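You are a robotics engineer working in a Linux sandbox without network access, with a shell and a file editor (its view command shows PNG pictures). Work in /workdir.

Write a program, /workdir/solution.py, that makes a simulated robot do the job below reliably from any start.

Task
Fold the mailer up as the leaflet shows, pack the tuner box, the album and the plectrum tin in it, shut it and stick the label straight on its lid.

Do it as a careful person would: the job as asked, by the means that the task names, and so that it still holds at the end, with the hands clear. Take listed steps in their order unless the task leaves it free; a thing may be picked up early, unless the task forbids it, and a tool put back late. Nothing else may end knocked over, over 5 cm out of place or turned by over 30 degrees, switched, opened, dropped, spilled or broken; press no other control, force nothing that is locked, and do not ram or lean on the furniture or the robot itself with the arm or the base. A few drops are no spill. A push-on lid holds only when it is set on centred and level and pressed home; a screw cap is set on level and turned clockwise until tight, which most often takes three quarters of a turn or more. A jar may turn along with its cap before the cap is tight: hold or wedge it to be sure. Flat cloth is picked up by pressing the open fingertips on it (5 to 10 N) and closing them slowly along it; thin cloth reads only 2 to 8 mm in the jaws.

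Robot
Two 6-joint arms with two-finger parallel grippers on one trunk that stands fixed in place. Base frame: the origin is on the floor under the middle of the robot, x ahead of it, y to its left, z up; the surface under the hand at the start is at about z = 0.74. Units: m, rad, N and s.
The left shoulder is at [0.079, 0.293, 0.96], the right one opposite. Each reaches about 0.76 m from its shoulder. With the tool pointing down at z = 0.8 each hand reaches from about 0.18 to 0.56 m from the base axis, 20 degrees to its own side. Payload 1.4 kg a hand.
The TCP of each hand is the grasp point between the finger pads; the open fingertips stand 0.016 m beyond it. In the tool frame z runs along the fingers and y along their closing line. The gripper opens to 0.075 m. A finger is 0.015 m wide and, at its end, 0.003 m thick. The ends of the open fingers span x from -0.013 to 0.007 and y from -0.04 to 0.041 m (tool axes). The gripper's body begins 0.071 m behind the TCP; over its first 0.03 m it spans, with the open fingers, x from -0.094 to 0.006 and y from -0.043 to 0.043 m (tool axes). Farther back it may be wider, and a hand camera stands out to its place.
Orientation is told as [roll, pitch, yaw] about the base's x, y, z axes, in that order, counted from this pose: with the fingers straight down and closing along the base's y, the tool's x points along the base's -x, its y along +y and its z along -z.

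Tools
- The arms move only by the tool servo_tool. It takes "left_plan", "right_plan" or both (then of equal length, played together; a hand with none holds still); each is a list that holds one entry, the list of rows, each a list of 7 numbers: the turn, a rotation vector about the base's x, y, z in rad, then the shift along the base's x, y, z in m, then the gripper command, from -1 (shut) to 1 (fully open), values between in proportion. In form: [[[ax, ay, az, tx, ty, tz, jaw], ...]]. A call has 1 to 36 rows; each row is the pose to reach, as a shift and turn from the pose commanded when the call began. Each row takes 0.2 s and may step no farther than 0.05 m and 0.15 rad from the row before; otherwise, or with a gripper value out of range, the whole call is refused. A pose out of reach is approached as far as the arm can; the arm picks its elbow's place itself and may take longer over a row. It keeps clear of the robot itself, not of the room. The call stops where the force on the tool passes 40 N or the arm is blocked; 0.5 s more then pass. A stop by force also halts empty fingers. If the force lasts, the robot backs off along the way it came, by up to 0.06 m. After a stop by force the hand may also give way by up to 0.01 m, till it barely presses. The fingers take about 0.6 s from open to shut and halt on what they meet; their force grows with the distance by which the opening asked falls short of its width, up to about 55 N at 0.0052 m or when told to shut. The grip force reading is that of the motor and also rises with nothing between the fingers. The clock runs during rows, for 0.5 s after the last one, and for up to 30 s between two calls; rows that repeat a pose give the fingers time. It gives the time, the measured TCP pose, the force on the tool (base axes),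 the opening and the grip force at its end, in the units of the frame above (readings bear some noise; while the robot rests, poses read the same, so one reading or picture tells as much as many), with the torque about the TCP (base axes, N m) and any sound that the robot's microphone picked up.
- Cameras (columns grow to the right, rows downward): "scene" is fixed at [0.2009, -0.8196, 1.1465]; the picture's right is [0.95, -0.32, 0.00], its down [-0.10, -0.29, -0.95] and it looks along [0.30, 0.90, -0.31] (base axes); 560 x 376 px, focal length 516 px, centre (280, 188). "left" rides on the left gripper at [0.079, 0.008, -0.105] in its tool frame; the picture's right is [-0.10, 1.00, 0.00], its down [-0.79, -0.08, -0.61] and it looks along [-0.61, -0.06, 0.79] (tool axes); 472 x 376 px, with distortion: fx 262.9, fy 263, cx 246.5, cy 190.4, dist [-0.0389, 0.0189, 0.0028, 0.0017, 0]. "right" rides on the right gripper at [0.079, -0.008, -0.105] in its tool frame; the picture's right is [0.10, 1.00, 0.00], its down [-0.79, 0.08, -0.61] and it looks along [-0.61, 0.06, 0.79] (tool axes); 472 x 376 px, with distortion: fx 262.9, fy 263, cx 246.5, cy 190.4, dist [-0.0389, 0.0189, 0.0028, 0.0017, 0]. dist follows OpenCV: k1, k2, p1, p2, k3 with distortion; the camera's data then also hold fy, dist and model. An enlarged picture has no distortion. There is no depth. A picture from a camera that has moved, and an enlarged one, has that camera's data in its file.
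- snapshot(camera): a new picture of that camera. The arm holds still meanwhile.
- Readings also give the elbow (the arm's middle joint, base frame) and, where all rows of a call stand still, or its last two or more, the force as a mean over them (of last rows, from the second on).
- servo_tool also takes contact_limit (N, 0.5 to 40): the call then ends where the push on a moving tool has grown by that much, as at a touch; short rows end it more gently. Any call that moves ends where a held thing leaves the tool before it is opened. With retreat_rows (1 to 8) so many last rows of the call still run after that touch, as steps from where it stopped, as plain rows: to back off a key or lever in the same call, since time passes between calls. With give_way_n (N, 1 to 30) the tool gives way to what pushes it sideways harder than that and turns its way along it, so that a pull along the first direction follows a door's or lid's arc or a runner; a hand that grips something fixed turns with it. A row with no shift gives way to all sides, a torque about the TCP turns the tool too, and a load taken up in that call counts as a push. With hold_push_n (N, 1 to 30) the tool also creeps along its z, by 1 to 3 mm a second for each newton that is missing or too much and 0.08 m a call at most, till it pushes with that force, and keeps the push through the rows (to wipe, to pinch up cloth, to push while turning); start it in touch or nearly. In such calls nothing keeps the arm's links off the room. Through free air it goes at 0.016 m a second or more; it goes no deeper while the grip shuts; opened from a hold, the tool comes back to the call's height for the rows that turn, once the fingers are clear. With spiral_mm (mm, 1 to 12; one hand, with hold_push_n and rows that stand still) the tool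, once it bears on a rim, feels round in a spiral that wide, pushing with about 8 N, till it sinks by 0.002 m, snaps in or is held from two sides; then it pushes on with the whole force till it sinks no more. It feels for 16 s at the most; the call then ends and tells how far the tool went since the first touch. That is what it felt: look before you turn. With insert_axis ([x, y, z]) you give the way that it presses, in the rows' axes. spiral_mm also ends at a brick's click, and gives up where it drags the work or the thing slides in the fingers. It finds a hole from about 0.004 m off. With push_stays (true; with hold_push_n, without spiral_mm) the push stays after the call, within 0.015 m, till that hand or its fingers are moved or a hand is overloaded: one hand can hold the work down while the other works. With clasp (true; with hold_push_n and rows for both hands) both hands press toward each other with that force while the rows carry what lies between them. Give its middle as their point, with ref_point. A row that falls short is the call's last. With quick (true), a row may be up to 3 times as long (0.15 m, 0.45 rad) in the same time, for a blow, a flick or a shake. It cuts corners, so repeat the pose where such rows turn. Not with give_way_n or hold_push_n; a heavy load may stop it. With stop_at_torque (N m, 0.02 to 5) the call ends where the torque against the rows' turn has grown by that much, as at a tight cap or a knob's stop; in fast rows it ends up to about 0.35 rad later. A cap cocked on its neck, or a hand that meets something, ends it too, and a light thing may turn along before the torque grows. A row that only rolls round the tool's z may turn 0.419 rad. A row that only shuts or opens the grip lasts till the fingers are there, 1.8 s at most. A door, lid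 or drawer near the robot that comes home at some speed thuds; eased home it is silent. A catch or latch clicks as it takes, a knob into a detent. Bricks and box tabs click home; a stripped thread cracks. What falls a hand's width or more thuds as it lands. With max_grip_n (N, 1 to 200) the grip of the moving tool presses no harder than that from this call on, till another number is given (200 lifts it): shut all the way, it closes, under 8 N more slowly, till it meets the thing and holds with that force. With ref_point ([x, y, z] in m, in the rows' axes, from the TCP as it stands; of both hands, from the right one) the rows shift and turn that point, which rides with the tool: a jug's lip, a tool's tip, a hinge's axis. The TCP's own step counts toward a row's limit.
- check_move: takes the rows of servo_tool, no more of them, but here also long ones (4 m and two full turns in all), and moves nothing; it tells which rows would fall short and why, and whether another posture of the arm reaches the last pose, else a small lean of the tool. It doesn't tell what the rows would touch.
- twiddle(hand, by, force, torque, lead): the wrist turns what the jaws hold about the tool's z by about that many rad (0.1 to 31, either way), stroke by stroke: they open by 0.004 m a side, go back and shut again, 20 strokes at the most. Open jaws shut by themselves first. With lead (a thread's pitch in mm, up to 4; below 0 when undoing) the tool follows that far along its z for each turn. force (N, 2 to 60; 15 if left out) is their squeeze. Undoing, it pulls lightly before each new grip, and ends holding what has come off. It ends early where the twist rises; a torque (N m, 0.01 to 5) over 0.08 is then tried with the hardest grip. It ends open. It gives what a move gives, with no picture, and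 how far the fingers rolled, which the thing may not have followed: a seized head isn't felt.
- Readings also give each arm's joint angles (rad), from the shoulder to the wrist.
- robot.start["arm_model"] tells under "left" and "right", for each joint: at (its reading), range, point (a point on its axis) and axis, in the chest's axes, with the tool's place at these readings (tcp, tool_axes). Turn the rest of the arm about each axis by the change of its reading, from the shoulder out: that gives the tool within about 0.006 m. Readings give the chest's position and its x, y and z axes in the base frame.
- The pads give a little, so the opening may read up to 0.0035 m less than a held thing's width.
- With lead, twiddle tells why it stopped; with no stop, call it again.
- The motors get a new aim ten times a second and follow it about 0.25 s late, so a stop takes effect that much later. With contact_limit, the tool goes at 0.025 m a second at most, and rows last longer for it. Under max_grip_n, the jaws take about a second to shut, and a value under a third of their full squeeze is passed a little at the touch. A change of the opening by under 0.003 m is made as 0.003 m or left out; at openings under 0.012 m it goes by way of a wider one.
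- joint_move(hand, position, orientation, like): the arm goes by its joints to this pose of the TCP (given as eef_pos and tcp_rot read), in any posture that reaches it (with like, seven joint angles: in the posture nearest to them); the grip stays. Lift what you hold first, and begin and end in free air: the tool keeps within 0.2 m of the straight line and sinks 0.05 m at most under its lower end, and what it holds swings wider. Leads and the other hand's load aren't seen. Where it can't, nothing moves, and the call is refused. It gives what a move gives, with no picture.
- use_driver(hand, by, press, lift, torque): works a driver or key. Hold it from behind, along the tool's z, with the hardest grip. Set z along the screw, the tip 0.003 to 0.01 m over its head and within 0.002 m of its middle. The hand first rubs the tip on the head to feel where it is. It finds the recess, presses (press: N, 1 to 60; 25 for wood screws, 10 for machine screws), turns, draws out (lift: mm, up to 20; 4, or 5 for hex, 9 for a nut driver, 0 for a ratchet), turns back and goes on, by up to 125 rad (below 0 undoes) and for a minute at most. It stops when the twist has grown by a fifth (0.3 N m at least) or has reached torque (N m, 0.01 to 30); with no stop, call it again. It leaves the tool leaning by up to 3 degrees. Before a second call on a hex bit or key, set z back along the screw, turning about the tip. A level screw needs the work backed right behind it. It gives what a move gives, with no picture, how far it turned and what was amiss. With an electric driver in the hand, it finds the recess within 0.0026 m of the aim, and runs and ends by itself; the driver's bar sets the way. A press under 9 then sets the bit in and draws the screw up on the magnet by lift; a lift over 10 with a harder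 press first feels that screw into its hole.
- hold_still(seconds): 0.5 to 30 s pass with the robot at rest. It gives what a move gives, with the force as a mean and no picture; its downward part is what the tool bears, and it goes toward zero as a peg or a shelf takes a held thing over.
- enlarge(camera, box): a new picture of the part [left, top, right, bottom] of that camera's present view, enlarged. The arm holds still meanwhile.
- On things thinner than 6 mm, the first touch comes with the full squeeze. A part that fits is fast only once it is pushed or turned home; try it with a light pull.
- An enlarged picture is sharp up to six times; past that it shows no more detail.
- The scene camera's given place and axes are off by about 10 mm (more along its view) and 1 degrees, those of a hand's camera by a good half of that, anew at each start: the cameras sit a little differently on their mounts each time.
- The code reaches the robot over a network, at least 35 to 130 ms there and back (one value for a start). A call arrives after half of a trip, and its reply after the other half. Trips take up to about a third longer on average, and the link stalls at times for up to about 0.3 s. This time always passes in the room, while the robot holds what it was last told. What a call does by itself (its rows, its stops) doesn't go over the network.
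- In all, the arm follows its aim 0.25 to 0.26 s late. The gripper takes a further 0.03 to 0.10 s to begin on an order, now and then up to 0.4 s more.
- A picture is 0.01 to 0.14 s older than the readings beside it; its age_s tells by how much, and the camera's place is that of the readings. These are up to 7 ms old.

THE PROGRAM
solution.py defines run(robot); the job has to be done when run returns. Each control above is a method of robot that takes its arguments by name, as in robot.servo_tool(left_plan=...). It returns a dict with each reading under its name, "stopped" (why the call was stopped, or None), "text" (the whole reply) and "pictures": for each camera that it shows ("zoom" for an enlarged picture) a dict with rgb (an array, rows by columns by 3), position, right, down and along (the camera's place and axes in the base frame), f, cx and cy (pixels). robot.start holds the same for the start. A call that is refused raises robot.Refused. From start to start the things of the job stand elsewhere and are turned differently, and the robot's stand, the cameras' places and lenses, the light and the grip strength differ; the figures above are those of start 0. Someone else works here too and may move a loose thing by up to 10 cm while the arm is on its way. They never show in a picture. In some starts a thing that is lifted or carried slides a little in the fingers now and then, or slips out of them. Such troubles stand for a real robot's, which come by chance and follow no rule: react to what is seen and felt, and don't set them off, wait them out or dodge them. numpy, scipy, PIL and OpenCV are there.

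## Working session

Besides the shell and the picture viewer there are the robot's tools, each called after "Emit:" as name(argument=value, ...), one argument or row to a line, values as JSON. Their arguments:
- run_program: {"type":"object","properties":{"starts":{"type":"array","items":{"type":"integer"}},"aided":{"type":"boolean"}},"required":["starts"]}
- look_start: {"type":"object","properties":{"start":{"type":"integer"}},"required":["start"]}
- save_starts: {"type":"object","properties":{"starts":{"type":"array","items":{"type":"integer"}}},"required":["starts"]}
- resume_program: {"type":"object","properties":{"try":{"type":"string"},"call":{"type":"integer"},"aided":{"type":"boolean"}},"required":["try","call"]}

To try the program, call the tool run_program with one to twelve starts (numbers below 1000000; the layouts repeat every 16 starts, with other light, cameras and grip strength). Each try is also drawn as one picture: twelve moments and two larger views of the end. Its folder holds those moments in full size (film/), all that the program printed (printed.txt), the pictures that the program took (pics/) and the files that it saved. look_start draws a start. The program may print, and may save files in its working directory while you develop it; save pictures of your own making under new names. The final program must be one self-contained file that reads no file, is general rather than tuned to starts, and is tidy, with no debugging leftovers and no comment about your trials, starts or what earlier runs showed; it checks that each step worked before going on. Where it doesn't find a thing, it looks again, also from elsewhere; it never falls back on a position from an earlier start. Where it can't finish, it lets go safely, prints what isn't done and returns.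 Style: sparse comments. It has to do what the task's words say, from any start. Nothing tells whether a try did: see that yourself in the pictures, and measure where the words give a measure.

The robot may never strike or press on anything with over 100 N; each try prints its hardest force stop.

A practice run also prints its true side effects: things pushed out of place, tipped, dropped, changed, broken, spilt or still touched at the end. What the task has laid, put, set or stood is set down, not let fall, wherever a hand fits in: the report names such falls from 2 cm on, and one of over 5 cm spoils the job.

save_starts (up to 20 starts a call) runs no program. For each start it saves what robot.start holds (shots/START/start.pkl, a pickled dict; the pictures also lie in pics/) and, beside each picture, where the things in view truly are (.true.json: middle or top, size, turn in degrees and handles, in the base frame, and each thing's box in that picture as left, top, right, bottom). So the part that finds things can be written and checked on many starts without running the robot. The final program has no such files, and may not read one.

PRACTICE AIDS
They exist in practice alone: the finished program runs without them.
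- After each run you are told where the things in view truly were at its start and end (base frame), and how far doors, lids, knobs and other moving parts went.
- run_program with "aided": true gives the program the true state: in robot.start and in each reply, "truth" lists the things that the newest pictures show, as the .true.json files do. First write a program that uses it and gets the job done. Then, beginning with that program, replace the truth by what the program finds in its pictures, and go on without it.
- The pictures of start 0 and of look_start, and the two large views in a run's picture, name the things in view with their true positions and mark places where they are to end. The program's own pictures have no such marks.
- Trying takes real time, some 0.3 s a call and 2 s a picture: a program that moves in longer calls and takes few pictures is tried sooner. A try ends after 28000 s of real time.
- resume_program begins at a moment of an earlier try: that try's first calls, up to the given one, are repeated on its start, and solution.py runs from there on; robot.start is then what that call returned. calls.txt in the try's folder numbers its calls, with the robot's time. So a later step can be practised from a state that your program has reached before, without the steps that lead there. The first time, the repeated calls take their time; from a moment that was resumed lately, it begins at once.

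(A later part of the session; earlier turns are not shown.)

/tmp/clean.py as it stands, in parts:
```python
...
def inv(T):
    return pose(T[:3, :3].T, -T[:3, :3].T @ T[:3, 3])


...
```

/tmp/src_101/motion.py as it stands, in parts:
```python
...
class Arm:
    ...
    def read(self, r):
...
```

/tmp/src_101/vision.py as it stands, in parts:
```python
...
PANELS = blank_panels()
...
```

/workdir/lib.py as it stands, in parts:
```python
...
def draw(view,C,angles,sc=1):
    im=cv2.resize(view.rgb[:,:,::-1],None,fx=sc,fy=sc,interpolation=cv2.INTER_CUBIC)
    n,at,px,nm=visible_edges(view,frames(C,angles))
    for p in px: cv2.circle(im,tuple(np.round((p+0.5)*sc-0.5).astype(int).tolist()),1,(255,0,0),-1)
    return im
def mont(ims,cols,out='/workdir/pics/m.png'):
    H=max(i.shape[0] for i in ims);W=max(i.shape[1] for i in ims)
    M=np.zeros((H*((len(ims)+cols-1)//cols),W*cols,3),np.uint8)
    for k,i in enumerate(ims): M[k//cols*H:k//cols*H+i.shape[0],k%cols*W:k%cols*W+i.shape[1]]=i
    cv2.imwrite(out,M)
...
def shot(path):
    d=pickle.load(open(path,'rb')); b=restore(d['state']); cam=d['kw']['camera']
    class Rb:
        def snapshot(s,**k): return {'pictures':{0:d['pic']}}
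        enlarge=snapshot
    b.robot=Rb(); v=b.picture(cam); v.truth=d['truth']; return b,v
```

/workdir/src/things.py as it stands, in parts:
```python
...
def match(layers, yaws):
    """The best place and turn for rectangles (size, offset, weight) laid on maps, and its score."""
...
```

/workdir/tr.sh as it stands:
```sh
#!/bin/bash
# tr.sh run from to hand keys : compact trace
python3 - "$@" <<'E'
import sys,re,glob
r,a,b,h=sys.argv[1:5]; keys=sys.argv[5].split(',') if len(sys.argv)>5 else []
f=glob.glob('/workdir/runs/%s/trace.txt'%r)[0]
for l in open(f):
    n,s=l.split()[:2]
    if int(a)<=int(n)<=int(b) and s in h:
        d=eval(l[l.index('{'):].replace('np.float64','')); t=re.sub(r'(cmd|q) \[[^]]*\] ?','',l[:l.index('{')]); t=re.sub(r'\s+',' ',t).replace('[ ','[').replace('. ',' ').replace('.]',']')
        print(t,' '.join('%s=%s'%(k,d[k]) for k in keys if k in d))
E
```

View /workdir/runs/101_start135/film.png

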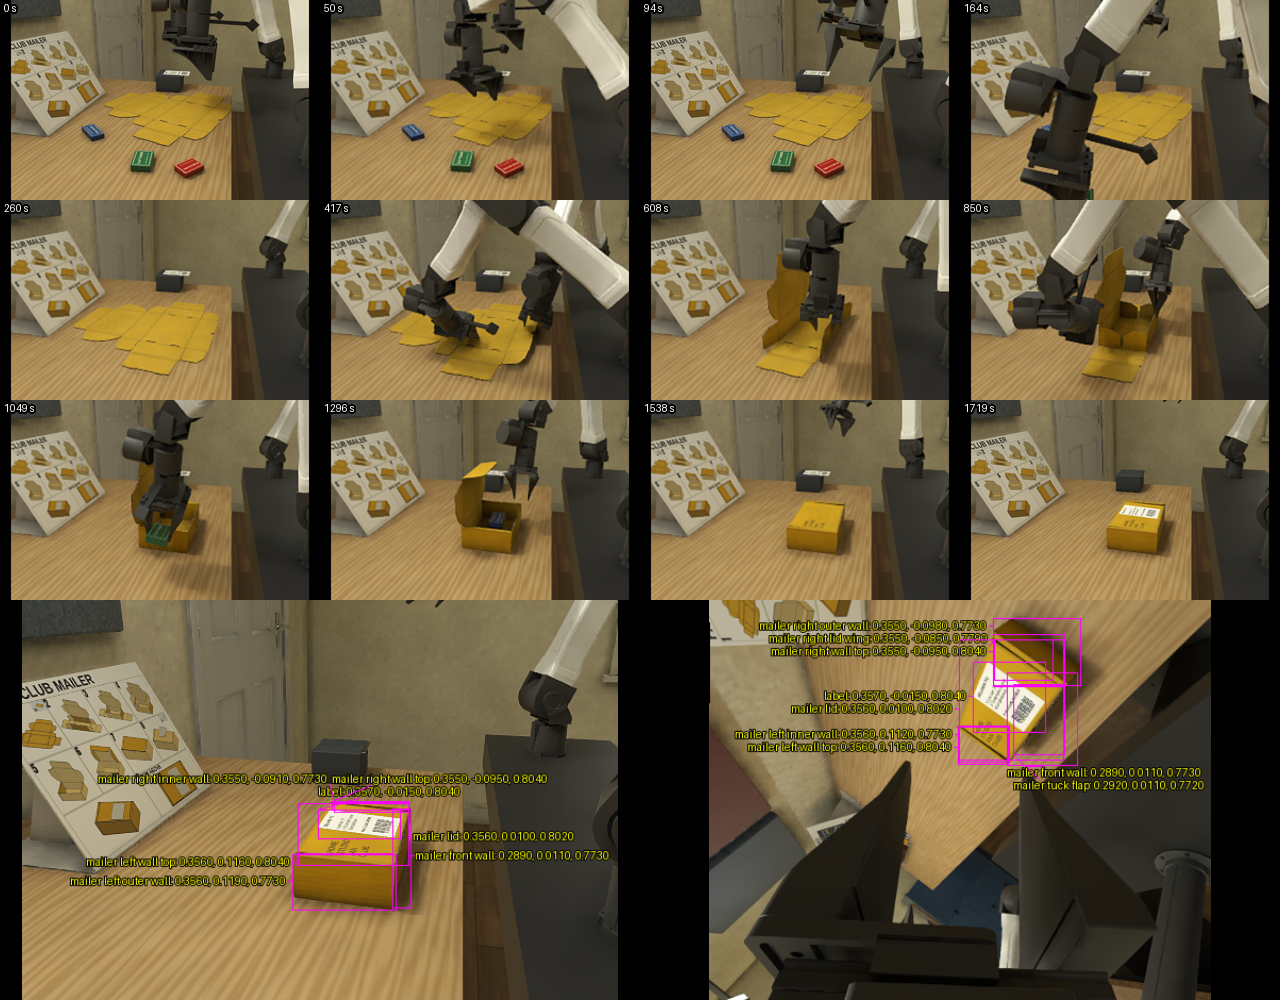

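```bash
cd /workdir; ./tr.sh 101_start128 688 756 lr none | cut -c1-200; grep -n "def wing_plan" -A30 src/folds.py; ls runs/101_start128/ | grep -E "shot07[3-9]"
```

```text
688 r goal [-68 -72 93.1] at [-74.8 -79.5 86.7] push [0 0 0] F [0.3 0.2 1.4] w 0.0402  
689 r goal [-68 -72 93.1] at [-71.2 -74.4 88.3] push [0 0 0] F [-0.3 0.3 -0.7] w 0.0402  
690 r goal [-68 -72 93.1] at [-66.8 -71.9 92.5] push [0 0 0] F [-0.1 0.3 -0.9] w 0.0402  
692 r goal [-67.2 -54.9 37.5] at [-69.7 -59.7 36 ] push [0 0 0] F [1.6 0.4 4.8] w 0.0024  
693 r goal [-67.2 -54.9 37.5] at [-69.7 -59.6 36 ] push [0 0 0] F [0.9 0.1 5.5] w 0.0021  
694 r goal [-67.2 -54.9 37.5] at [-69.4 -57.6 37.7] push [0 0 -12] F [2.5 1.3 17.6] w 0.0021  
695 r goal [-69.4 -57.6 37.7] at [-70 -57.6 37.7] push [0 0 -12] F [3.1 3 15.4] w 0.0021  
697 l goal [108.1 190.4 122.1] at [104.9 186.8 119.9] push [0 0 0] F [-0.3 -0 0.3] w 0.0516  
698 l goal [108.1 190.4 122.1] at [104 189.3 111.4] push [0 0 0] F [-1 -0.7 0.8] w 0.0516  
699 l goal [108.1 190.4 122.1] at [102.6 189 115.3] push [0 0 0] F [-2.9 -1.2 1.1] w 0.0516  
702 l goal [55.9 38.5 125.5] at [52.8 41.2 121.5] push [0 0 0] F [-1.4 1.6 0.5] w 0.0192  
702 r goal [-63.5 -62 37.7] at [-65.4 -62.6 37.6] push [0 0 -12] F [1.7 0.9 15 ] w 0.0021  
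704 l goal [49.6 151.9 125.7] at [42.7 150.1 123.5] push [0 0 0] F [-2.5 -1.3 1 ] w 0.0699  
704 r goal [-63.5 -62 37.7] at [-65.9 -62.4 37.5] push [0 0 -12] F [1.4 1.9 14 ] w 0.0021  
706 l goal [-80.5 206.1 380.5] at [-90.6 204 381.1] push [0 0 0] F [1.1 0.4 -0.4] w 0.0699  
707 r goal [-63.5 -62 37.7] at [-66.5 -64.5 35.8] push [0 0 0] F [0.3 -0.1 0.1] w 0.0303  
708 r goal [-64.9 -77.8 95.6] at [-60.3 -73.5 101.8] push [0 0 0] F [-0 0.1 -0.8] w 0.0303  
709 r goal [-24.9 -244 380.5] at [-30.6 -246.9 382.9] push [0 0 0] F [0.7 0.2 -1.2] w 0.0303  
713 r goal [-68 -72 93.1] at [-73.4 -81.9 86.4] push [0 0 0] F [-0.1 -0.1 1.6] w 0.0402  
714 r goal [-68 -72 93.1] at [-69.9 -77.1 87.5] push [0 0 0] F [0.4 0.6 -0.9] w 0.0402  
715 r goal [-68 -72 93.1] at [-67.9 -71.4 93.8] push [0 0 0] F [0.3 -0.6 -1.6] w 0.0402  
717 r goal [-67.2 -54.8 37.6] at [-68.8 -58.9 35.9] push [0 0 0] F [1.9 1.9 3.9] w 0.0024  
718 r goal [-67.2 -54.8 37.6] at [-68.6 -59 35.9] push [0 0 0] F [1.3 1.9 3.8] w 0.0021  
719 r goal [-67.2 -54.8 37.6] at [-68.6 -59 35.9] push [0 0 0] F [1.7 2 4 ] w 0.0021  
720 r goal [-47.2 -57.9 37.6] at [-52.7 -63 35.3] push [0 0 0] F [-2.6 -1.1 0.9] w 0.0021  
724 r goal [-61 -58.4 37.6] at [-65.4 -62.7 35.3] push [0 0 0] F [-1.5 -1.6 0.8] w 0.0303  
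725 r goal [-62 -73.8 95.5] at [-58 -72.3 96 ] push [0 0 0] F [-0.2 0.3 -0.9] w 0.0303  
726 r goal [-47.4 -242.6 380.5] at [-49.7 -246.1 380.6] push [0 0 0] F [-1 0.7 -0.3] w 0.0303  
730 l goal [-68 72 93] at [-75.1 73.6 88.2] push [0 0 0] F [0.4 0.4 0.7] w 0.0399  
731 l goal [-68 72 93] at [-69.9 71.2 90.9] push [0 0 0] F [0.6 -0.2 0.2] w 0.0399  
732 l goal [-68 72 93] at [-67.6 70.1 94.4] push [0 0 0] F [-0.2 0.1 -0.5] w 0.0399  
734 l goal [-67.2 54.7 37.4] at [-73.6 56.9 35.8] push [0 0 0] F [1.8 -0.4 3.4] w 0.0027  
735 l goal [-67.2 54.7 37.4] at [-73.8 56.9 35.8] push [0 0 0] F [1.7 -0.3 3.8] w 0.0027  
736 l goal [-67.2 54.7 37.4] at [-73.8 54.2 37.8] push [0 0 -12] F [2.3 -0.7 16.3] w 0.0024  
737 l goal [-73.8 54.2 37.8] at [-75.5 54 37.9] push [0 0 -12] F [2.3 -2.3 14.2] w 0.0024  
739 r goal [110.3 -190.4 120.6] at [105.2 -194.4 115.1] push [0 0 0] F [-0.4 -0.4 1.5] w 0.0498  
740 r goal [110.3 -190.4 120.6] at [109.1 -193.5 115.9] push [0 0 0] F [-0.2 1 -0.1] w 0.0498  
741 r goal [110.3 -190.4 120.6] at [111.9 -191.8 119.1] push [0 0 0] F [-0.3 -1.1 -1 ] w 0.0498  
745 r goal [58.6 -37.3 128.1] at [74.1 -52.7 126.8] push [0 0 0] F [0.8 -7.8 -0.5] w 0.0201  
745 l goal [-62.7 56.5 37.8] at [-67.1 63.4 38.7] push [0 0 -12] F [0.5 5.1 14.9] w 0.0027  
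745 r goal [58.6 -37.3 128.1] at [74.1 -52.7 126.8] push [0 0 0] F [0.8 -7.8 -0.5] w 0.0201  
745 l goal [-62.7 56.5 37.8] at [-67.1 63.4 38.7] push [0 0 -12] F [0.5 5.1 14.9] w 0.0027  
747 r goal [52.3 -150.7 128.3] at [46.9 -147.6 127.4] push [0 0 0] F [2 -0.1 -1.2] w 0.0699  
747 l goal [-62.7 56.5 37.8] at [-71.2 63.6 37.2] push [0 0 -12] F [0.4 1.8 14.2] w 0.0024  
749 r goal [-48 -239.1 380.5] at [-51.8 -236.9 383.4] push [0 0 0] F [0.2 -0.6 -0.9] w 0.0699  
750 l goal [-62.7 56.5 37.8] at [-69.1 62 35.9] push [0 0 0] F [0.2 0.6 0 ] w 0.0306  
751 l goal [-66.6 72.9 95.4] at [-62.4 68.1 101 ] push [0 0 0] F [0.1 -1.3 -0.4] w 0.0306  
752 l goal [-66.2 214.1 380.5] at [-72.5 214.7 382.2] push [0 0 0] F [0.1 -1 -1.8] w 0.0306  
213:    def wing_plan(self, arm):
214-        """One finger pushes a lid wing round; the other passes behind the lid, and they crimp the crease."""
215-        k, wing, choices = arm.side, "wing_" + NAME[arm.side], []
216-        T = self.frame("lid")
217-        R = T[:3, :3]
218-        keys = [(0, 0.056, 0.19, -0.018, 0.05, 0), (0, 0.056, 0.141, -0.018, 0.05, 0)]
219-        for a in (0, 18, 36, 54, 72, 90, 108, 126):
220-            c, n = np.cos(a * D), np.sin(a * D)
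221-            give = ramp(a, [0, 18, 54, 90, 126], [-0.003, 0.01, 0.01, 0.006, 0])  # the lid yields to the push
222-            keys.append((a, 0.056, 0.1005 + 0.041 * c + 0.0015 * n, 0.041 * n - 0.0015 * c + give,
223-                         ramp(a, [54, 72, 108, 126], [0.05, 0.064, 0.06, 0.044]), ramp(a, [54, 90], [4.2, 3.5])))
224-        keys += [(142, 0.06, 0.058, 0.029, 0.033, 2), (148, 0.064, 0.038, 0.029, 0.031, 0), (162, 0.064, 0.038, 0.019, 0.0205, 0), (95, 0.064, 0.15, 0.05, 0.07, 0)]
225-        for s in (-1, 1):
226-            aims = []
227-            for a, height, v, ahead, opening, force in keys:
228-                leans = [(Y * s, R[:, 2], 20), (Z, R @ [-0.57, -k * 0.82, 0], 8)]
229-                push = force * R @ [0, -k * np.sin(min(a, 100) * D), np.cos(min(a, 100) * D)]
230-                things = self.things([wing] * bool(v < 0.145) + ["lid"] * (a > 100), **radians(**{wing: a}))
231-                aims.append(Aim(app(T, [0.1295 + height, k * v, MID + ahead]), [0, s * opening / 2, 0], leans, opening, push, things))
232-            choices.append(aims)
233-        return self.plan(arm, choices, 4)
234-
235-    def cage_plan(self, arm, keys, other=NOTHING):
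236-        """Fingers from above astride the tuck's crease, one on the tuck and one on the lid.
237-
238-        A key is (lid and tuck angles, each tip's mm from the crease, opening in mm or 0 for both to touch, tilt, N down, N back)."""
239-        choices = []
240-        for s in (-1, 1):
241-            aims = []
242-            for lid, tuck, r, reach, opening, tilt, down, back in keys[:1] + keys:
243-                angles = radians(lid=lid, tuck=tuck)
shot0733.pkl
shot0742.pkl
shot0753.pkl
shot0754.pkl
shot0755.pkl
shot0756.pkl
shot0757.pkl
shot0758.pkl
shot0762.pkl
shot0767.pkl
shot0768.pkl
shot0769.pkl
shot0771.pkl
shot0772.pkl
shot0773.pkl
shot0777.pkl
shot0778.pkl
shot0779.pkl
shot0783.pkl
shot0792.pkl
```

```bash
cd /workdir; cat src/hands.py; cat lib.py | head -60
```

```text
PARK = np.array([17, -24, 92, 82, 76, -86]) * D  # high to the side, with the camera on the work
HOLD = 20.0  # N with which a hand holds the mailer down


def ramp(x, xs, ys):
    return float(np.interp(x, xs, ys))


class Hands(World):
    """Planned moves among the things on the table."""

    def __init__(self, robot):
        super().__init__(robot)
        self.fixed = NOTHING  # points of the label feeder
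        self.items, self.label = {}, None
        self.carrier = None  # the arm that holds an item
        self.peeled = False  # whether the right hand holds the label
        self.pinches = 0  # how often it has reached for it

    def other(self, arm):
        return self.right if arm is self.left else self.left

    def degrees(self, name):
        return self.angles[name] / D

    def spot(self, u, v, z=0.0):
        return app(self.M, [u, v, z])

    def way(self, u, v, z=0.0):
        return self.M[:3, :3] @ unit([u, v, z])

    def frame(self, name, **angles):
        return self.M @ panel_poses({**self.angles, **angles})[name]

    def things(self, skip=(), **angles):
        poses = panel_poses({**self.angles, **angles})
        card = [app(self.M @ poses[n], P) for n, P in PANEL_POINTS.items() if n not in skip]
        P = np.vstack(card + [self.fixed] * ("feeder" not in skip) + [item.points() for n, item in self.items.items() if n not in skip])
        return P[P[:, 2] > TABLE + 0.005]

    def occupied(self, arm):
        """The points that an arm's motors are told to take up."""
        return arm_points(arm, motor_angles(arm, arm.q_goal[None], arm.push)[0], arm.opening)

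    def travel(self, arm, q, opening=None, room=0.025):
        """Goes to a posture through free air."""
        opening = arm.opening if opening is None else opening
        for _ in range(3):
            self.resync(arm)
            Q, _ = route(arm, arm.q_goal, q, max(opening, arm.opening, arm.width), self.things(), self.occupied(self.other(arm)), room)
            done = self.move({arm: [Way(arm.chain.fk(p), opening, NO_PUSH, 0.035) for p in between(Q, 2)[1:]]}, again=0)
            if done and gap(arm.at, arm.goal)[0] < 0.017:
                return
        raise Failed("the way was blocked")

    def park(self, *arms):
        for a in arms:
            if np.abs(a.q - PARK).max() > 0.1:
                self.travel(a, PARK)

    def watch(self, arm, point, way, distance):
        """Points a hand's camera at a place, along that way."""
        camera = nudge(self.lenses[arm.name].on_hand, arm.mount)
        ray = camera[:3, :3] @ unit([0, -0.25, 1])
        aim = Aim(point, camera[:3, 3] + distance * ray, [(ray, unit(way), 6)], 0.075, things=self.things(),
                  other=self.occupied(self.other(arm)), firm=0.1, room=0.04, touch=False)
        self.travel(arm, self.plan(arm, [[aim]], 1).Q[0], 0.075)

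    def land(self, arm, T):
        """Comes down from just above T until the tips rest on what lies there."""
        self.move({arm: Way(shift(T, 0.009 * Z), speed=0.005)})
        self.settle(arm)
        self.move({arm: Way(shift(T, -0.004 * Z), speed=0.003)})
        arm.rest()

    def lift_off(self, arm, T):
        self.move({arm: Way(push=NO_PUSH)})
        arm.rest()
        self.move({arm: Way(T, speed=0.02)})

    def let_up(self, hold):
        self.lift_off(hold.arm, hold.poses[0])

    def plan_hold(self, arm, spots, things, other, brace=NO_PUSH):
        """Where and how a hand can press the mailer down, clear of the other hand's work."""
        choices, lean = [], self.way(0.15, -0.5 * arm.side, -1)
        for p in spots:
            down = Aim(self.spot(*p, THICK), leans=[(Z, lean, 2)], push=brace - HOLD * Z, things=things, other=other)
            above = Aim(down.at + 0.03 * Z - 0.02 * lean, leans=down.leans, things=self.things(), touch=False, room=0.01)
            choices.append([above, down])
        return self.plan(arm, choices, 8)

    def hold(self, plan, force=HOLD):
        arm = plan.arm
        self.travel(arm, plan.Q[0], 0.0)
        self.land(arm, plan.poses[1])
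        self.move({arm: Way(push=-force * Z)})

    def work(self, arm, ways, **options):
        """Moves one hand; if the other holds the mailer down, it leans against the push."""
        holder = self.other(arm)
        if holder.push[2] > -5:
            return self.move({arm: ways}, **options)
        push, brace = arm.push, []
        for w in ways:
            push = push if w.push is None else np.asarray(w.push, float)
            brace.append(Way(push=holder.push * Z - 0.75 * push * [1, 1, 0]))
        return self.move({arm: ways, holder: brace}, **options)

    def sight(self, arm):
        """Where this hand's camera sees the mailer."""
        view = self.picture(arm.name)
        fit = Fit([view], self.M, self.angles, self.locked)
        fit.refine((14, 9, 5, 3, 3), {n: 4 * D for n, a in self.angles.items() if a > 0.3}, 0.015)
        near = app(inv(self.M), arm.at[:3, 3]) * [1, 1, 0]
        seen = shift(fit.M, app(view.T @ fit.camera(0) @ fit.M, near) - app(fit.M, near))
        if fit.share < 0.35:
            return self.look(0.016).M
        self.M = fit.M
        return seen

    def approach(self, plan):
        """Goes to a plan's first posture and gives its poses, moved to where this hand sees the mailer."""
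        arm = plan.arm
        self.travel(arm, plan.Q[0], plan.aims[0].opening)
        self.settle(arm, tol=0.002, tries=2)
        moved = self.sight(arm) @ inv(plan.M)
        distance, angle = gap(moved @ plan.poses[1], plan.poses[1])
        require(distance < 0.03 and angle < 12 * D, "the mailer has moved")
        plan.poses, plan.M = [moved @ T for T in plan.poses], moved @ plan.M
        return plan.poses

    def plan(self, arm, choices, smooth):
        plan = Plan(arm, choices, smooth=smooth)
        plan.M = self.M
        return plan

    def follow(self, plan, keys, speed=0.008, loaded=True, **options):
        ways = [Way(plan.poses[k], plan.aims[k].opening, plan.aims[k].push * loaded, speed) for k in keys]
        return self.work(plan.arm, ways, **options)
import pickle,glob,os,sys,json,time
for _n in open('/workdir/srcs').read().split(): exec(open('/workdir/'+_n).read())
np.set_printoptions(suppress=True,linewidth=200,precision=2)
def log(*a): print(*a)
def draw(view,C,angles,sc=1):
    im=cv2.resize(view.rgb[:,:,::-1],None,fx=sc,fy=sc,interpolation=cv2.INTER_CUBIC)
    n,at,px,nm=visible_edges(view,frames(C,angles))
    for p in px: cv2.circle(im,tuple(np.round((p+0.5)*sc-0.5).astype(int).tolist()),1,(255,0,0),-1)
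    return im
def mont(ims,cols,out='/workdir/pics/m.png'):
    H=max(i.shape[0] for i in ims);W=max(i.shape[1] for i in ims)
    M=np.zeros((H*((len(ims)+cols-1)//cols),W*cols,3),np.uint8)
    for k,i in enumerate(ims): M[k//cols*H:k//cols*H+i.shape[0],k%cols*W:k%cols*W+i.shape[1]]=i
    cv2.imwrite(out,M)
def sketch(items,M,views=('top','side','front'),S=900,W=400,H=380,label=''):
    """items: list of ('arm',arm,q,width) / ('box',M,angles) / ('pts',P)"""
    out=[]
    for vw in views:
        A={'top':np.array([[0,-1,0],[-1,0,0]]),'side':np.array([[1,0,0],[0,0,-1]]),'front':np.array([[0,-1,0],[0,0,-1]])}[vw]
        c={'top':[0.04,0,0],'side':[0.03,0,0.16],'front':[0,0,0.16]}[vw]
        im=np.full((H,W,3),255,np.uint8)
        px=lambda P:np.round(((app(inv(M),P)-c)@A.T*S+[W/2,H/2])*16).astype(np.int32)
        for it in items:
            if it[0]=='box':
                for n,T in panel_poses(it[2]).items():
                    o=PANELS[n][3]; cv2.polylines(im,[px(app(it[1]@T,np.c_[o,0*o[:,0]+MID]))],True,(0,140,200),1,cv2.LINE_AA,4)
            elif it[0]=='pts':
                for p in px(it[1]): cv2.circle(im,tuple((p//16).tolist()),0,(90,90,90),-1)
            else:
                h,l=it[1].solids(it[2],it[3])
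                for s in h+l[2:]: cv2.polylines(im,[cv2.convexHull(px(s))],True,(200,0,0) if it[1].side>0 else (0,130,0),1,cv2.LINE_AA,4)
        cv2.putText(im,label,(3,14),0,0.45,(0,0,0)); cv2.rectangle(im,(0,0),(W-1,H-1),(150,150,150)); out.append(im)
    return out
def offline(start=3):
    class Rb: pass
    r=Rb(); r.start=pickle.load(open(f'/workdir/shots/{start}/start.pkl','rb'))
    return globals().get('Job',World)(r)
def pshow(p,M):
    for a,T,c,q in zip(p.aims,p.poses,p.costs,p.Q):
        R=M[:3,:3].T@T[:3,:3]
        print('  at',(app(inv(M),a.at)*1000).round(0),'z',R[:,2],'x',R[:,0],'cost %.1f'%c,'q',(q/D).round(0))
def shot(path):
    d=pickle.load(open(path,'rb')); b=restore(d['state']); cam=d['kw']['camera']
    class Rb:
        def snapshot(s,**k): return {'pictures':{0:d['pic']}}
        enlarge=snapshot
    b.robot=Rb(); v=b.picture(cam); v.truth=d['truth']; return b,v
```

```bash
cd /workdir; cat > /tmp/w.py <<'E'
exec(open('/workdir/lib.py').read())
ims=[]
for n in (700,742,792,753,754,755):
    b,v=shot('/workdir/runs/101_start128/shot%04d.pkl'%n)
    print(n,v.arm.name if v.arm else 'scene',{k:round(a/D) for k,a in b.angles.items() if k in('lid','wing_r','wing_l','tuck','back')},[ (a.name,(a.mount*np.r_[[1000]*3,[1/D]*3]).round(1)) for a in b.arms.values()])
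    ims.append(cv2.resize(draw(v,inv(v.T)@b.M,b.angles),(590,470)) if 0 else cv2.resize(v.rgb[:,:,::-1],(590,470)))
mont(ims,3)
E
python3 /tmp/w.py; grep -h -B1 -A1 "wing_r [0-9]*/None" runs/101_start*/log.txt | grep -E "sight|wing_r 9" | cut -c1-120; sed -n 1,200p src/motion.py
```

```text
700 left {'back': 90, 'lid': 2, 'tuck': 81, 'wing_l': 1, 'wing_r': 2} [('left', array([  0.8,  -1.5, -12.2,   1.4,  -0.1,  -0.1])), ('right', array([-0.9,  7.6,  4.4,  0.6, -0.1,  0.3]))]
742 right {'back': 90, 'lid': 0, 'tuck': 80, 'wing_l': 96, 'wing_r': 2} [('left', array([  0.8,  -1.5, -12.2,   1.4,  -0.1,  -0.1])), ('right', array([-0.9,  7.6,  4.4,  0.6, -0.1,  0.3]))]
792 right {'back': 90, 'lid': 0, 'tuck': 80, 'wing_l': 96, 'wing_r': 28} [('left', array([  0.8,  -1.5, -12.2,   1.4,  -0.1,  -0.1])), ('right', array([-0.9,  7.6,  4.4,  0.6, -0.1,  0.3]))]
753 scene {'back': 90, 'lid': 0, 'tuck': 80, 'wing_l': 96, 'wing_r': 95} [('left', array([  0.8,  -1.5, -12.2,   1.4,  -0.1,  -0.1])), ('right', array([-0.9,  7.6,  4.4,  0.6, -0.1,  0.3]))]
754 right {'back': 90, 'lid': 0, 'tuck': 80, 'wing_l': 96, 'wing_r': 95} [('left', array([  0.8,  -1.5, -12.2,   1.4,  -0.1,  -0.1])), ('right', array([-0.9,  7.6,  4.4,  0.6, -0.1,  0.3]))]
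755 left {'back': 90, 'lid': 0, 'tuck': 80, 'wing_l': 96, 'wing_r': 95} [('left', array([  0.8,  -1.5, -12.2,   1.4,  -0.1,  -0.1])), ('right', array([-0.9,  7.6,  4.4,  0.6, -0.1,  0.3]))]
    sight 632 r 0.46 [-5.  -3.7  2.4]
  look 644 3 share 0.61 moved [1. 5.] 0.5 err lid -2/None(0.8) wing_r 90/None(0.6)
  look 687 3 share 0.67 moved [1. 0.] 0.8 err lid -1/None(0.4) wing_r 97/None(0.7)
  look 616 3 share 0.72 moved [-1.  7.] 0.4 err lid -1/None(0.2) wing_r 92/None(0.9)
  look 642 3 share 0.70 moved [-3.  4.] -0.3 err lid -2/None(0.8) wing_r 94/None(0.6)
  look 565 3 share 0.68 moved [-0.  2.] -0.6 err lid -2/None(0.9) wing_r 92/None(0.8)
  look 621 3 share 0.72 moved [-3.  3.] 0.1 err lid -2/None(0.6) wing_r 93/None(0.9)
  look 726 3 share 0.70 moved [-1.  3.] -0.3 err lid -1/None(0.5) wing_r 92/None(0.8)
    sight 669 r 0.8 [-6.3 -0.7  0.9]
  look 681 3 share 0.68 moved [ 1. -1.] -0.5 err lid -1/None(0.3) wing_r 92/None(0.7)


SIDES = ("left", "right")
LAG = np.array([0.006, 0.028, 0.019, 0.025, 0.021, 0.020])  # rad a joint trails by friction
KP = np.array([80.0, 80.0, 80.0, 10.0, 10.0, 10.0])  # N m / rad
SAG = np.array([0, 0, 0.14, 0.33, 0.06, 0]) * D  # rad / N m
FLEX = np.array([0.12, 0.1, 0.08, 0.25, 0.4, 0]) * D  # rad / N m under a push
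LASH = np.array([0.13, 0.1, 0.06, 0.1, 0.12, 0.25]) * D
TIP = 0.016
WRIST = np.array([-0.044, 0, -0.182])
MOTOR = 1.8  # how far the wrist's motor stands out, in lengths of its bracket
NO_PUSH = np.zeros(3)


def tool(z, x, p):
    """Fingertip pose at p with the fingers along z and the camera's side toward x."""
    z = unit(z)
    x = unit(np.asarray(x, float) - z * np.dot(x, z))
    return pose(np.c_[x, np.cross(z, x), z], p)


def shift(T, d):
    return pose(T[:3, :3], T[:3, 3] + d)


def blend(A, B, t):
    w = logr(B[:3, :3] @ A[:3, :3].T)
    return pose(rv(w * t) @ A[:3, :3], A[:3, 3] + t * (B[:3, 3] - A[:3, 3]))


def gap(A, B):
    return np.linalg.norm(A[:3, 3] - B[:3, 3]), np.linalg.norm(logr(A[:3, :3] @ B[:3, :3].T))


TO_TIP = pose(np.eye(3), [0, 0, TIP])


class Arm:
    """One arm. Poses are those of the fingertips; at and goal are true ones, cmd is the motors' own."""

    def __init__(self, name, start):
        self.name = name
        self.side = 1 if name == "left" else -1
        self.chain = Chain(start["arm_model"][name], np.array(start["chest position"]))
        self.chain.T0 = self.chain.T0 @ TO_TIP
        self.zero = np.zeros(6)  # joint zero errors
        self.mount = np.zeros(6)  # camera mount error
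        self.lead = np.zeros(6)  # how far each joint's friction is taken up, -1 to 1
        self.push = NO_PUSH
        self.lever = np.zeros(3)  # where on the hand the push acts
        self.read(start)
        self.opening = self.width
        self.rebase()

    def bend(self, q, lead):
        """What sag and backlash add to the joint readings."""
        T, J, p = self.chain.fk(q, True)
        masses = [(1.0, (p[2] + p[3]) / 2, 3), (0.5, p[4], 4), (0.4, p[5], 5), (0.7, app(T, [-0.04, 0, -0.12]), 6)]
        load = [sum(m * 9.8 * np.cross(c - p[j], -Z) @ J[3:, j] for m, c, k in masses if k > j) for j in range(6)]
        return SAG * load - LASH * np.clip(lead, -1, 1) - FLEX * self.torques(T, J)

    def torques(self, T, J):
        return J.T @ np.r_[self.push, np.cross(T[:3, :3] @ self.lever, self.push)]

    def read(self, r):
        R = Rot.from_euler("xyz", r[self.name + "_tcp_rot"]).as_matrix() @ DOWN
        self.reported = pose(R, r[self.name + "_eef_pos"]) @ TO_TIP
        q = np.array(r[self.name + "_joint angles"])[self.chain.idx]
        self.q_motor = self.chain.ik(self.reported, q, 0)[0]
        self.q = self.q_motor + self.zero + self.bend(self.q_motor, self.lead)
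        self.at = self.chain.fk(self.q)
        self.force = np.array(r[self.name + "_ft_force"])
        self.width = r[self.name + "_width"]

    def rebase(self, cmd=None):
        self.cmd, self.goal, self.q_goal = self.reported if cmd is None else cmd, self.at, self.q
        self.lead, self.push = np.zeros(6), NO_PUSH

    def rest(self, keep_turn=True):
        """Takes the place where the tips have met something as the goal."""
        self.goal = pose((self.goal if keep_turn else self.at)[:3, :3], self.at[:3, 3])
        self.q_goal, self.lead = self.chain.ik(self.goal, self.q)[0], np.zeros(6)

    def command(self, T, push):
        """The command that brings the tips to T, allowing for friction and for the push wanted."""
        q, _ = self.chain.ik(T, self.q_goal)
        self.lead = np.clip(self.lead + (q - self.q_goal) / 0.003, -1, 1)
        self.goal, self.q_goal, self.push = T, q, push
        return self.aim()

    def aim(self):
        T, J, _ = self.chain.fk(self.q_goal, True)
        q = self.q_goal - self.zero - self.bend(self.q_goal, self.lead) + LAG * self.lead + self.torques(T, J) / KP
        return self.chain.fk(np.clip(q, self.chain.lo + 0.015, self.chain.hi - 0.015))

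    def correction(self):
        e = np.clip(self.q_goal - self.q, -0.03, 0.03)
        ahead = self.lead * LAG
        new = np.where(e * ahead > 0, ahead + e, np.sign(e) * LAG * 0.8)
        self.lead = np.where(np.abs(e) > [0.0012, 0.002, 0.002, 0.004, 0.004, 0.008], new, ahead) / LAG
        return self.aim()

    def solids(self, q=None, width=None):
        """Convex pieces that make up the hand, then those of the arm."""
        T, _, p = self.chain.fk(self.q if q is None else q, True)
        hand = [app(T, s) for s in hand_solids(self.width if width is None else width)]
        motor = app(T, WRIST) + MOTOR * (p[4] - app(T, WRIST))
        links = [(p[0] - 0.03 * Z, p[1], 0.05), (p[1], p[2], 0.045), (p[2], p[3], 0.045), (p[3], motor, 0.042), (motor, p[5], 0.04)]
        return hand, [np.vstack([a + r * BALL, b + r * BALL]) for a, b, r in links]


def slab(x0, x1, y0, y1, z):
    return [(x, y, z) for x in (x0, x1) for y in (y0, y1)]


BALL = np.array([unit(np.subtract(p, 1)) for p in np.ndindex(3, 3, 3) if p != (1, 1, 1)])
FINGER = [(0, -0.006, 0.003), (-0.027, -0.031, 0.008), (-0.051, -0.052, 0.018), (-0.067, -0.094, 0.026), (-0.085, -0.094, 0.029)]


def hand_solids(width):
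    out = []
    for s in (-1, 1):
        cuts = [slab(x, 0.006, s * width / 2, s * (width / 2 + t), z) for z, x, t in FINGER]
        out += [a + b for a, b in zip(cuts, cuts[1:])]
    half = max(0.046, width / 2 + 0.03)
    out.append(slab(-0.098, 0.006, -half, half, -0.085) + slab(-0.098, 0.006, -0.046, 0.046, -0.11))
    out.append(slab(-0.095, -0.014, -0.03, 0.03, -0.11) + slab(-0.075, -0.014, -0.03, 0.03, -0.17))
    out.append(slab(-0.02, 0.11, -0.02, 0.02, -0.115) + slab(-0.02, 0.11, -0.02, 0.02, -0.15))
    return [np.array(s) for s in out]


class Way:
    """A waypoint: pose, jaw opening and push on the surroundings; None keeps the last."""

    def __init__(self, T=None, opening=None, push=None, speed=0.03):
        self.T, self.opening, self.push, self.speed = T, opening, push, speed


class Body:
    """Both arms, moved by waypoints."""

    def __init__(self, robot):
        self.robot = robot
        self.arms = {h: Arm(h, robot.start) for h in SIDES}
        self.left, self.right = self.arms["left"], self.arms["right"]
        self.reply = robot.start
        self.clicks = 0

    def send(self, rows, again=2, **options):
        """Plays rows of commands; after a stop by force it takes them up again that many times."""
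        count = len(next(iter(rows.values())))
        for a in range(0, count, 36):
            plans, first = {}, {h: self.arms[h].cmd for h in rows}
            for h, part in rows.items():
                arm, part = self.arms[h], part[a:a + 36]
                C = arm.cmd @ inv(TO_TIP)
                plans[h + "_plan"] = [[
                    [*map(float, logr(T[:3, :3] @ C[:3, :3].T)), *map(float, (T @ inv(TO_TIP) - C)[:3, 3]),
                     float(np.clip(w / 0.0375 - 1, -1, 1))] for T, w in part]]
                arm.cmd = part[-1][0]
            try:
                self.reply = self.robot.servo_tool(**plans, **options)
            except self.robot.Refused:
                for h in rows:
                    self.arms[h].rebase(first[h])
                raise
            self.clicks += self.reply["text"].count("click")
            for arm in self.arms.values():
                arm.read(self.reply)
            short = re.findall(r"(left|right) hand out of reach.*?\(row (\d+):.*?short by ([\d.]+) m", self.reply["text"])
            stop = re.search(r"row (\d+).*(left the tool|force on the tool)", self.reply["stopped"] or "")
            if stop and (again or "left" in stop[2]):
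                still = {h: [(arm.cmd, arm.opening)] for h, arm in self.arms.items() if h not in rows}
                for arm in self.arms.values():
                    arm.cmd = arm.reported
                if still:
                    self.play(still)
                done = a + min(int(stop[1]), count - a - 1)
                return self.play({h: part[done:] for h, part in rows.items()}, again=again - ("force" in stop[2]), **options)
            if self.reply["stopped"]:
                for arm in self.arms.values():
                    arm.rebase()
                return False
            if short:
                k = min(int(row) for _, row, _ in short)
                for h in rows:
                    A, B = (first[h], *[T for T, _ in rows[h][a:]])[k - 1:k + 1]
                    left = sum(float(d) for g, row, d in short if g == h and int(row) == k)
                    self.arms[h].rebase(blend(B, A, min(1.0, left / (gap(A, B)[0] + 1e-6))))
                return False
        return True

    def play(self, rows, **options):
        """Sends commands, with rows put in where a step would be too long."""
        last = {h: self.arms[h].cmd for h in rows}
        out = {h: [] for h in rows}
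        for i in range(len(next(iter(rows.values())))):
            steps = [gap(last[h] @ inv(TO_TIP), rows[h][i][0] @ inv(TO_TIP)) for h in rows]
            n = int(max(max(d / 0.047, a / 0.14) for d, a in steps)) + 1
            for h in rows:
```

View /workdir/pics/m.png

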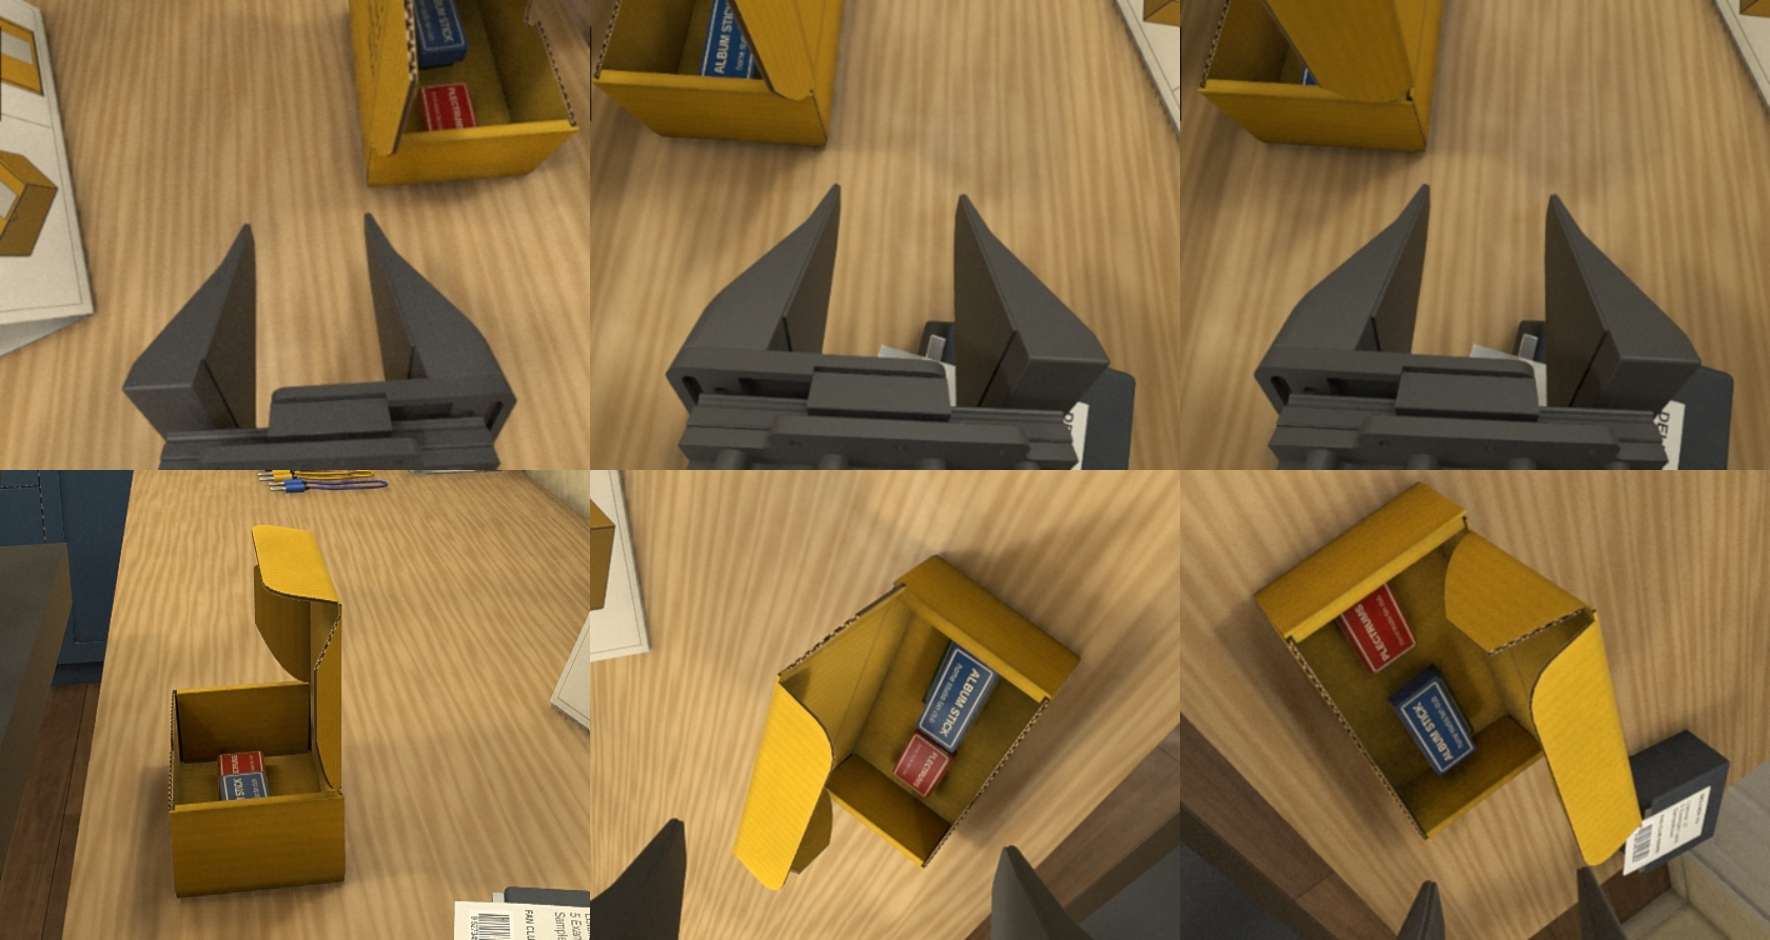

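```bash
cd /workdir; grep -l "wing of the lid doesn't" runs/*/log.txt; grep -n "wing" src/vision.py src/fit.py src/base.py | head; python3 - <<'E'
exec(open('/workdir/lib.py').read())
print(PANELS['wing_r'][:3]); print((np.array(PANELS['wing_r'][3])*1000).round(1))
import re
for f in sorted(glob.glob('runs/09[057]_*/trace.txt')+glob.glob('runs/101_*/trace.txt')):
    o=[]
    for l in open(f):
        m=re.match(r'(\d+) ([lr]) goal \[([^]]*)\] at \[([^]]*)\] cmd \[[^]]*\] push \[([^]]*)\] F \[([^]]*)\] w ([\d.]+)',l)
        if m:
            g,a,F=[np.array(m[k].split(),float) for k in (3,4,6)]
            if 45<g[0]<70 and 28<abs(g[1])<48 and 115<g[2]<135 and 0.015<float(m[7])<0.026:
                d=eval(l[l.index('{'):].replace('np.float64',''))
                o.append('%s %s F%s w%.0f lid %s wing %s top %s'%(m[2],(a-g).round(),F.round(),float(m[7])*1000,d.get('lid'),d.get('wing_'+m[2]),d.get('top_'+m[2])))
    print(f[5:18],*dict.fromkeys(o),sep=' | ')
E
```

```text
runs/084_start33/log.txt
runs/084_start36/log.txt
runs/084_start46/log.txt
runs/084_start47/log.txt
runs/101_start128/log.txt
src/vision.py:22:    wing = [(132.5, 97), (137, 112), (149, 127), (165, 140), (185, 150), (233, 150), (251, 97)]
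src/vision.py:31:        P["wing_" + n] = ("lid", (193, 97 * s), (s, 0), side(wing))
('lid', array([ 0.19, -0.1 ,  0.  ]), array([-1.,  0.,  0.]))
[[ 132.5  -97. ]
 [ 137.  -112. ]
 [ 149.  -127. ]
 [ 165.  -140. ]
 [ 185.  -150. ]
 [ 233.  -150. ]
 [ 251.   -97. ]]
090_start48/t | l [ 1.  2. -0.] F[-4.  1.  2.] w20 lid -1.0 wing 161.5 top 93.2 | r [ 0. -3. -2.] F[-3. -0.  2.] w20 lid -2.0 wing 161.4 top 93.1
090_start50/t | l [-0.  1. -0.] F[-2. -0.  0.] w20 lid -2.4 wing 161.1 top 92.5 | r [ 1. -5. -5.] F[-3.  1.  0.] w20 lid -1.5 wing 160.9 top 90.4
090_start51/t | l [ 0.  3. -2.] F[-3.  1.  0.] w21 lid -1.5 wing 161.0 top 91.2 | r [-3. -3. -3.] F[-4. -1.  1.] w20 lid -1.2 wing 162.2 top 93.0
090_start52/t | l [ 2.  4. -1.] F[-3.  0.  1.] w18 lid -2.3 wing 164.2 top 92.4 | r [-2. -4. -4.] F[-4.  0. -0.] w20 lid -1.5 wing 162.8 top 93.0
090_start53/t | l [-1.  3. -2.] F[-3.  0.  2.] w21 lid None wing 160.9 top 93.0 | r [ 1. -3. -4.] F[-3. -1.  0.] w21 lid -2.5 wing 161.0 top 92.8
090_start55/t | l [1. 1. 0.] F[-2. -0.  0.] w20 lid -0.8 wing 161.9 top 92.8 | r [-0. -2. -3.] F[-3. -1.  1.] w21 lid -1.9 wing 161.0 top 91.6
090_start56/t | l [ 2.  4. -2.] F[-3.  1.  2.] w21 lid -1.5 wing 161.3 top 93.0 | r [ 2. -4. -2.] F[-2. -1.  1.] w21 lid -1.9 wing 160.7 top 93.0
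090_start57/t | l [ 1.  2. -2.] F[-3. -0.  1.] w21 lid -2.2 wing 161.8 top 90.8 | r [-3. -4. -4.] F[-3. -1.  1.] w20 lid -2.1 wing 162.2 top 92.4
090_start58/t | l [ 2.  3. -3.] F[-2.  0. -0.] w20 lid -2.0 wing 161.9 top 92.8 | r [-2. -3. -1.] F[-3. -2.  1.] w20 lid -1.6 wing 161.5 top 90.4
090_start59/t
090_start60/t | l [ 1.  3. -2.] F[-2.  1. -1.] w20 lid None wing 161.6 top 92.9 | r [-1. -2. -4.] F[-3. -0.  1.] w18 lid -2.3 wing 164.3 top 93.1
090_start61/t | l [ 2.  1. -1.] F[-3. -1.  1.] w20 lid -2.4 wing 162.1 top 93.0 | r [-3. -8. -6.] F[-4. -0.  0.] w19 lid -1.1 wing 162.5 top 92.7
095_start56/t | l [ 3.  3. -1.] F[-2.  0.  2.] w18 lid -1.4 wing 163.8 top 93.2 | r [ 1. -3. -4.] F[-4. -2.  1.] w21 lid -1.7 wing 161.2 top 92.8
095_start59/t | l [ 2.  4. -3.] F[-2.  0.  1.] w21 lid None wing 160.8 top 92.9 | r [-0. -2. -5.] F[-1. -0.  2.] w20 lid -1.5 wing 161.5 top 93.1
095_start65/t | l [ 0.  3. -4.] F[-2.  0.  0.] w20 lid None wing 162.2 top 93.0 | r [-2. -2. -2.] F[-4. -2. -0.] w21 lid -2.0 wing 161.8 top 92.3
095_start66/t | l [ 1.  1. -0.] F[-3.  1.  1.] w19 lid -1.7 wing 163.0 top 92.9 | r [-3. -1. -4.] F[-3. -1.  1.] w21 lid -1.6 wing 161.6 top 92.0
095_start67/t | l [ 0.  4. -3.] F[-4.  0. -0.] w20 lid -1.8 wing 161.1 top 93.0 | r [-4. -6. -5.] F[-4. -1.  1.] w18 lid -1.9 wing 164.3 top 92.4
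095_start68/t | l [-1.  5. -6.] F[-2. -0.  1.] w18 lid -1.3 wing 163.4 top 81.5 | r [-2. -2. -3.] F[-3. -2.  0.] w21 lid -1.0 wing 161.6 top 92.8
095_start69/t | l [-0.  3. -3.] F[-3. -0.  1.] w21 lid None wing 161.3 top 92.2 | r [-0. -3. -3.] F[-3. -0.  1.] w20 lid -2.6 wing 162.2 top 92.5
095_start70/t
095_start71/t
095_start77/t | l [-1.  5. -4.] F[-3. -0.  2.] w21 lid -1.1 wing 161.1 top 93.0 | r [-3. -5. -4.] F[-3. -2.  0.] w20 lid -1.4 wing 163.1 top 92.6
095_start78/t | l [ 0.  2. -2.] F[-3.  0.  1.] w19 lid -1.1 wing 162.4 top 92.6 | r [-2. -3. -3.] F[-4. -0.  0.] w21 lid -2.6 wing 161.3 top 92.8
095_start79/t | l [ 2.  4. -2.] F[-2.  1.  1.] w20 lid -0.8 wing 161.0 top 93.1 | r [ 2. -0. -2.] F[-4. -1.  2.] w20 lid -2.6 wing 161.4 top 92.8
097_start107/ | l [ 2.  4. -3.] F[-3.  1.  2.] w21 lid -1.8 wing 160.8 top 78.9 | r [-1. -3. -5.] F[-3. -1.  0.] w21 lid -2.5 wing 161.3 top 92.7
097_start109/ | l [-0.  3. -3.] F[-3.  0.  0.] w20 lid -1.3 wing 161.1 top 86.2 | r [  4.  -2. -10.] F[-3. -1.  1.] w20 lid -2.9 wing 165.0 top 91.4
097_start65/t | l [-0.  3. -4.] F[-2.  1. -0.] w19 lid None wing 162.5 top 92.3 | r [-1. -2. -4.] F[-2. -1.  0.] w21 lid -1.7 wing 162.0 top 92.4
097_start70/t
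097_start71/t
097_start80/t | l [-1.  3. -3.] F[-2.  0.  0.] w19 lid None wing 162.7 top 92.7 | r [ 1. -1. -3.] F[-2. -1.  0.] w20 lid -1.7 wing 161.8 top 92.9
097_start87/t | l [ 1.  4. -2.] F[-4.  2.  1.] w20 lid -1.8 wing 161.3 top 92.9 | r [-2. -2. -2.] F[-3. -1. -1.] w20 lid -2.8 wing 161.9 top 91.1
097_start95/t | l [ 0.  2. -2.] F[-2. -0.  1.] w20 lid -1.3 wing 161.6 top 93.1 | r [-1. -2. -2.] F[-3. -1.  2.] w18 lid -1.6 wing 163.8 top 93.2
101_start128/ | l [-3.  3. -4.] F[-1.  2.  0.] w19 lid None wing None top None | r [ 15. -15.  -1.] F[ 1. -8. -0.] w20 lid None wing None top None | r [ 16. -13.   1.] F[-0. -7.  0.] w21 lid None wing None top None | r [ 13. -13.  -1.] F[-1. -4.  1.] w19 lid None wing None top None | r [ 14. -13.  -3.] F[-1. -8.  1.] w21 lid None wing None top None
101_start129/ | l [-0.  3. -3.] F[-3.  1.  0.] w20 lid None wing None top None | r [-1. -2. -4.] F[-3. -1.  1.] w21 lid None wing None top None
101_start133/ | l [ 1.  1. -1.] F[-2. -0.  1.] w18 lid None wing None top None | r [-2. -3. -3.] F[-2. -2.  1.] w21 lid None wing None top None
101_start134/ | l [ 2.  4. -3.] F[-3. -0.  0.] w21 lid None wing None top None | r [-2. -3. -4.] F[-4. -1.  0.] w21 lid None wing None top None
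101_start135/ | l [ 2.  3. -3.] F[-3. -0.  1.] w21 lid None wing None top None | r [-2. -2. -2.] F[-4. -1.  1.] w19 lid None wing None top None
101_start137/ | l [ 0.  2. -2.] F[-3.  1.  1.] w20 lid None wing None top None | r [-3. -4. -5.] F[-3. -1.  1.] w20 lid None wing None top None
101_start138/ | l [ 1.  2. -1.] F[-2.  2.  2.] w20 lid None wing None top None | r [-1. -2. -1.] F[-4.  1.  2.] w20 lid None wing None top None
101_start139/ | l [ 0.  3. -5.] F[-4. -0.  0.] w20 lid None wing None top None | r [-2. -2. -3.] F[-4. -1.  1.] w18 lid None wing None top None
101_start141/ | l [ 2.  3. -3.] F[-3.  0.  0.] w21 lid None wing None top None | r [-3. -4. -7.] F[-3. -1.  1.] w21 lid None wing None top None
101_start143/ | l [ 2.  4. -2.] F[-2.  1.  1.] w20 lid None wing None top None | r [ 1. -4. -4.] F[-3. -1.  1.] w20 lid None wing None top None
```

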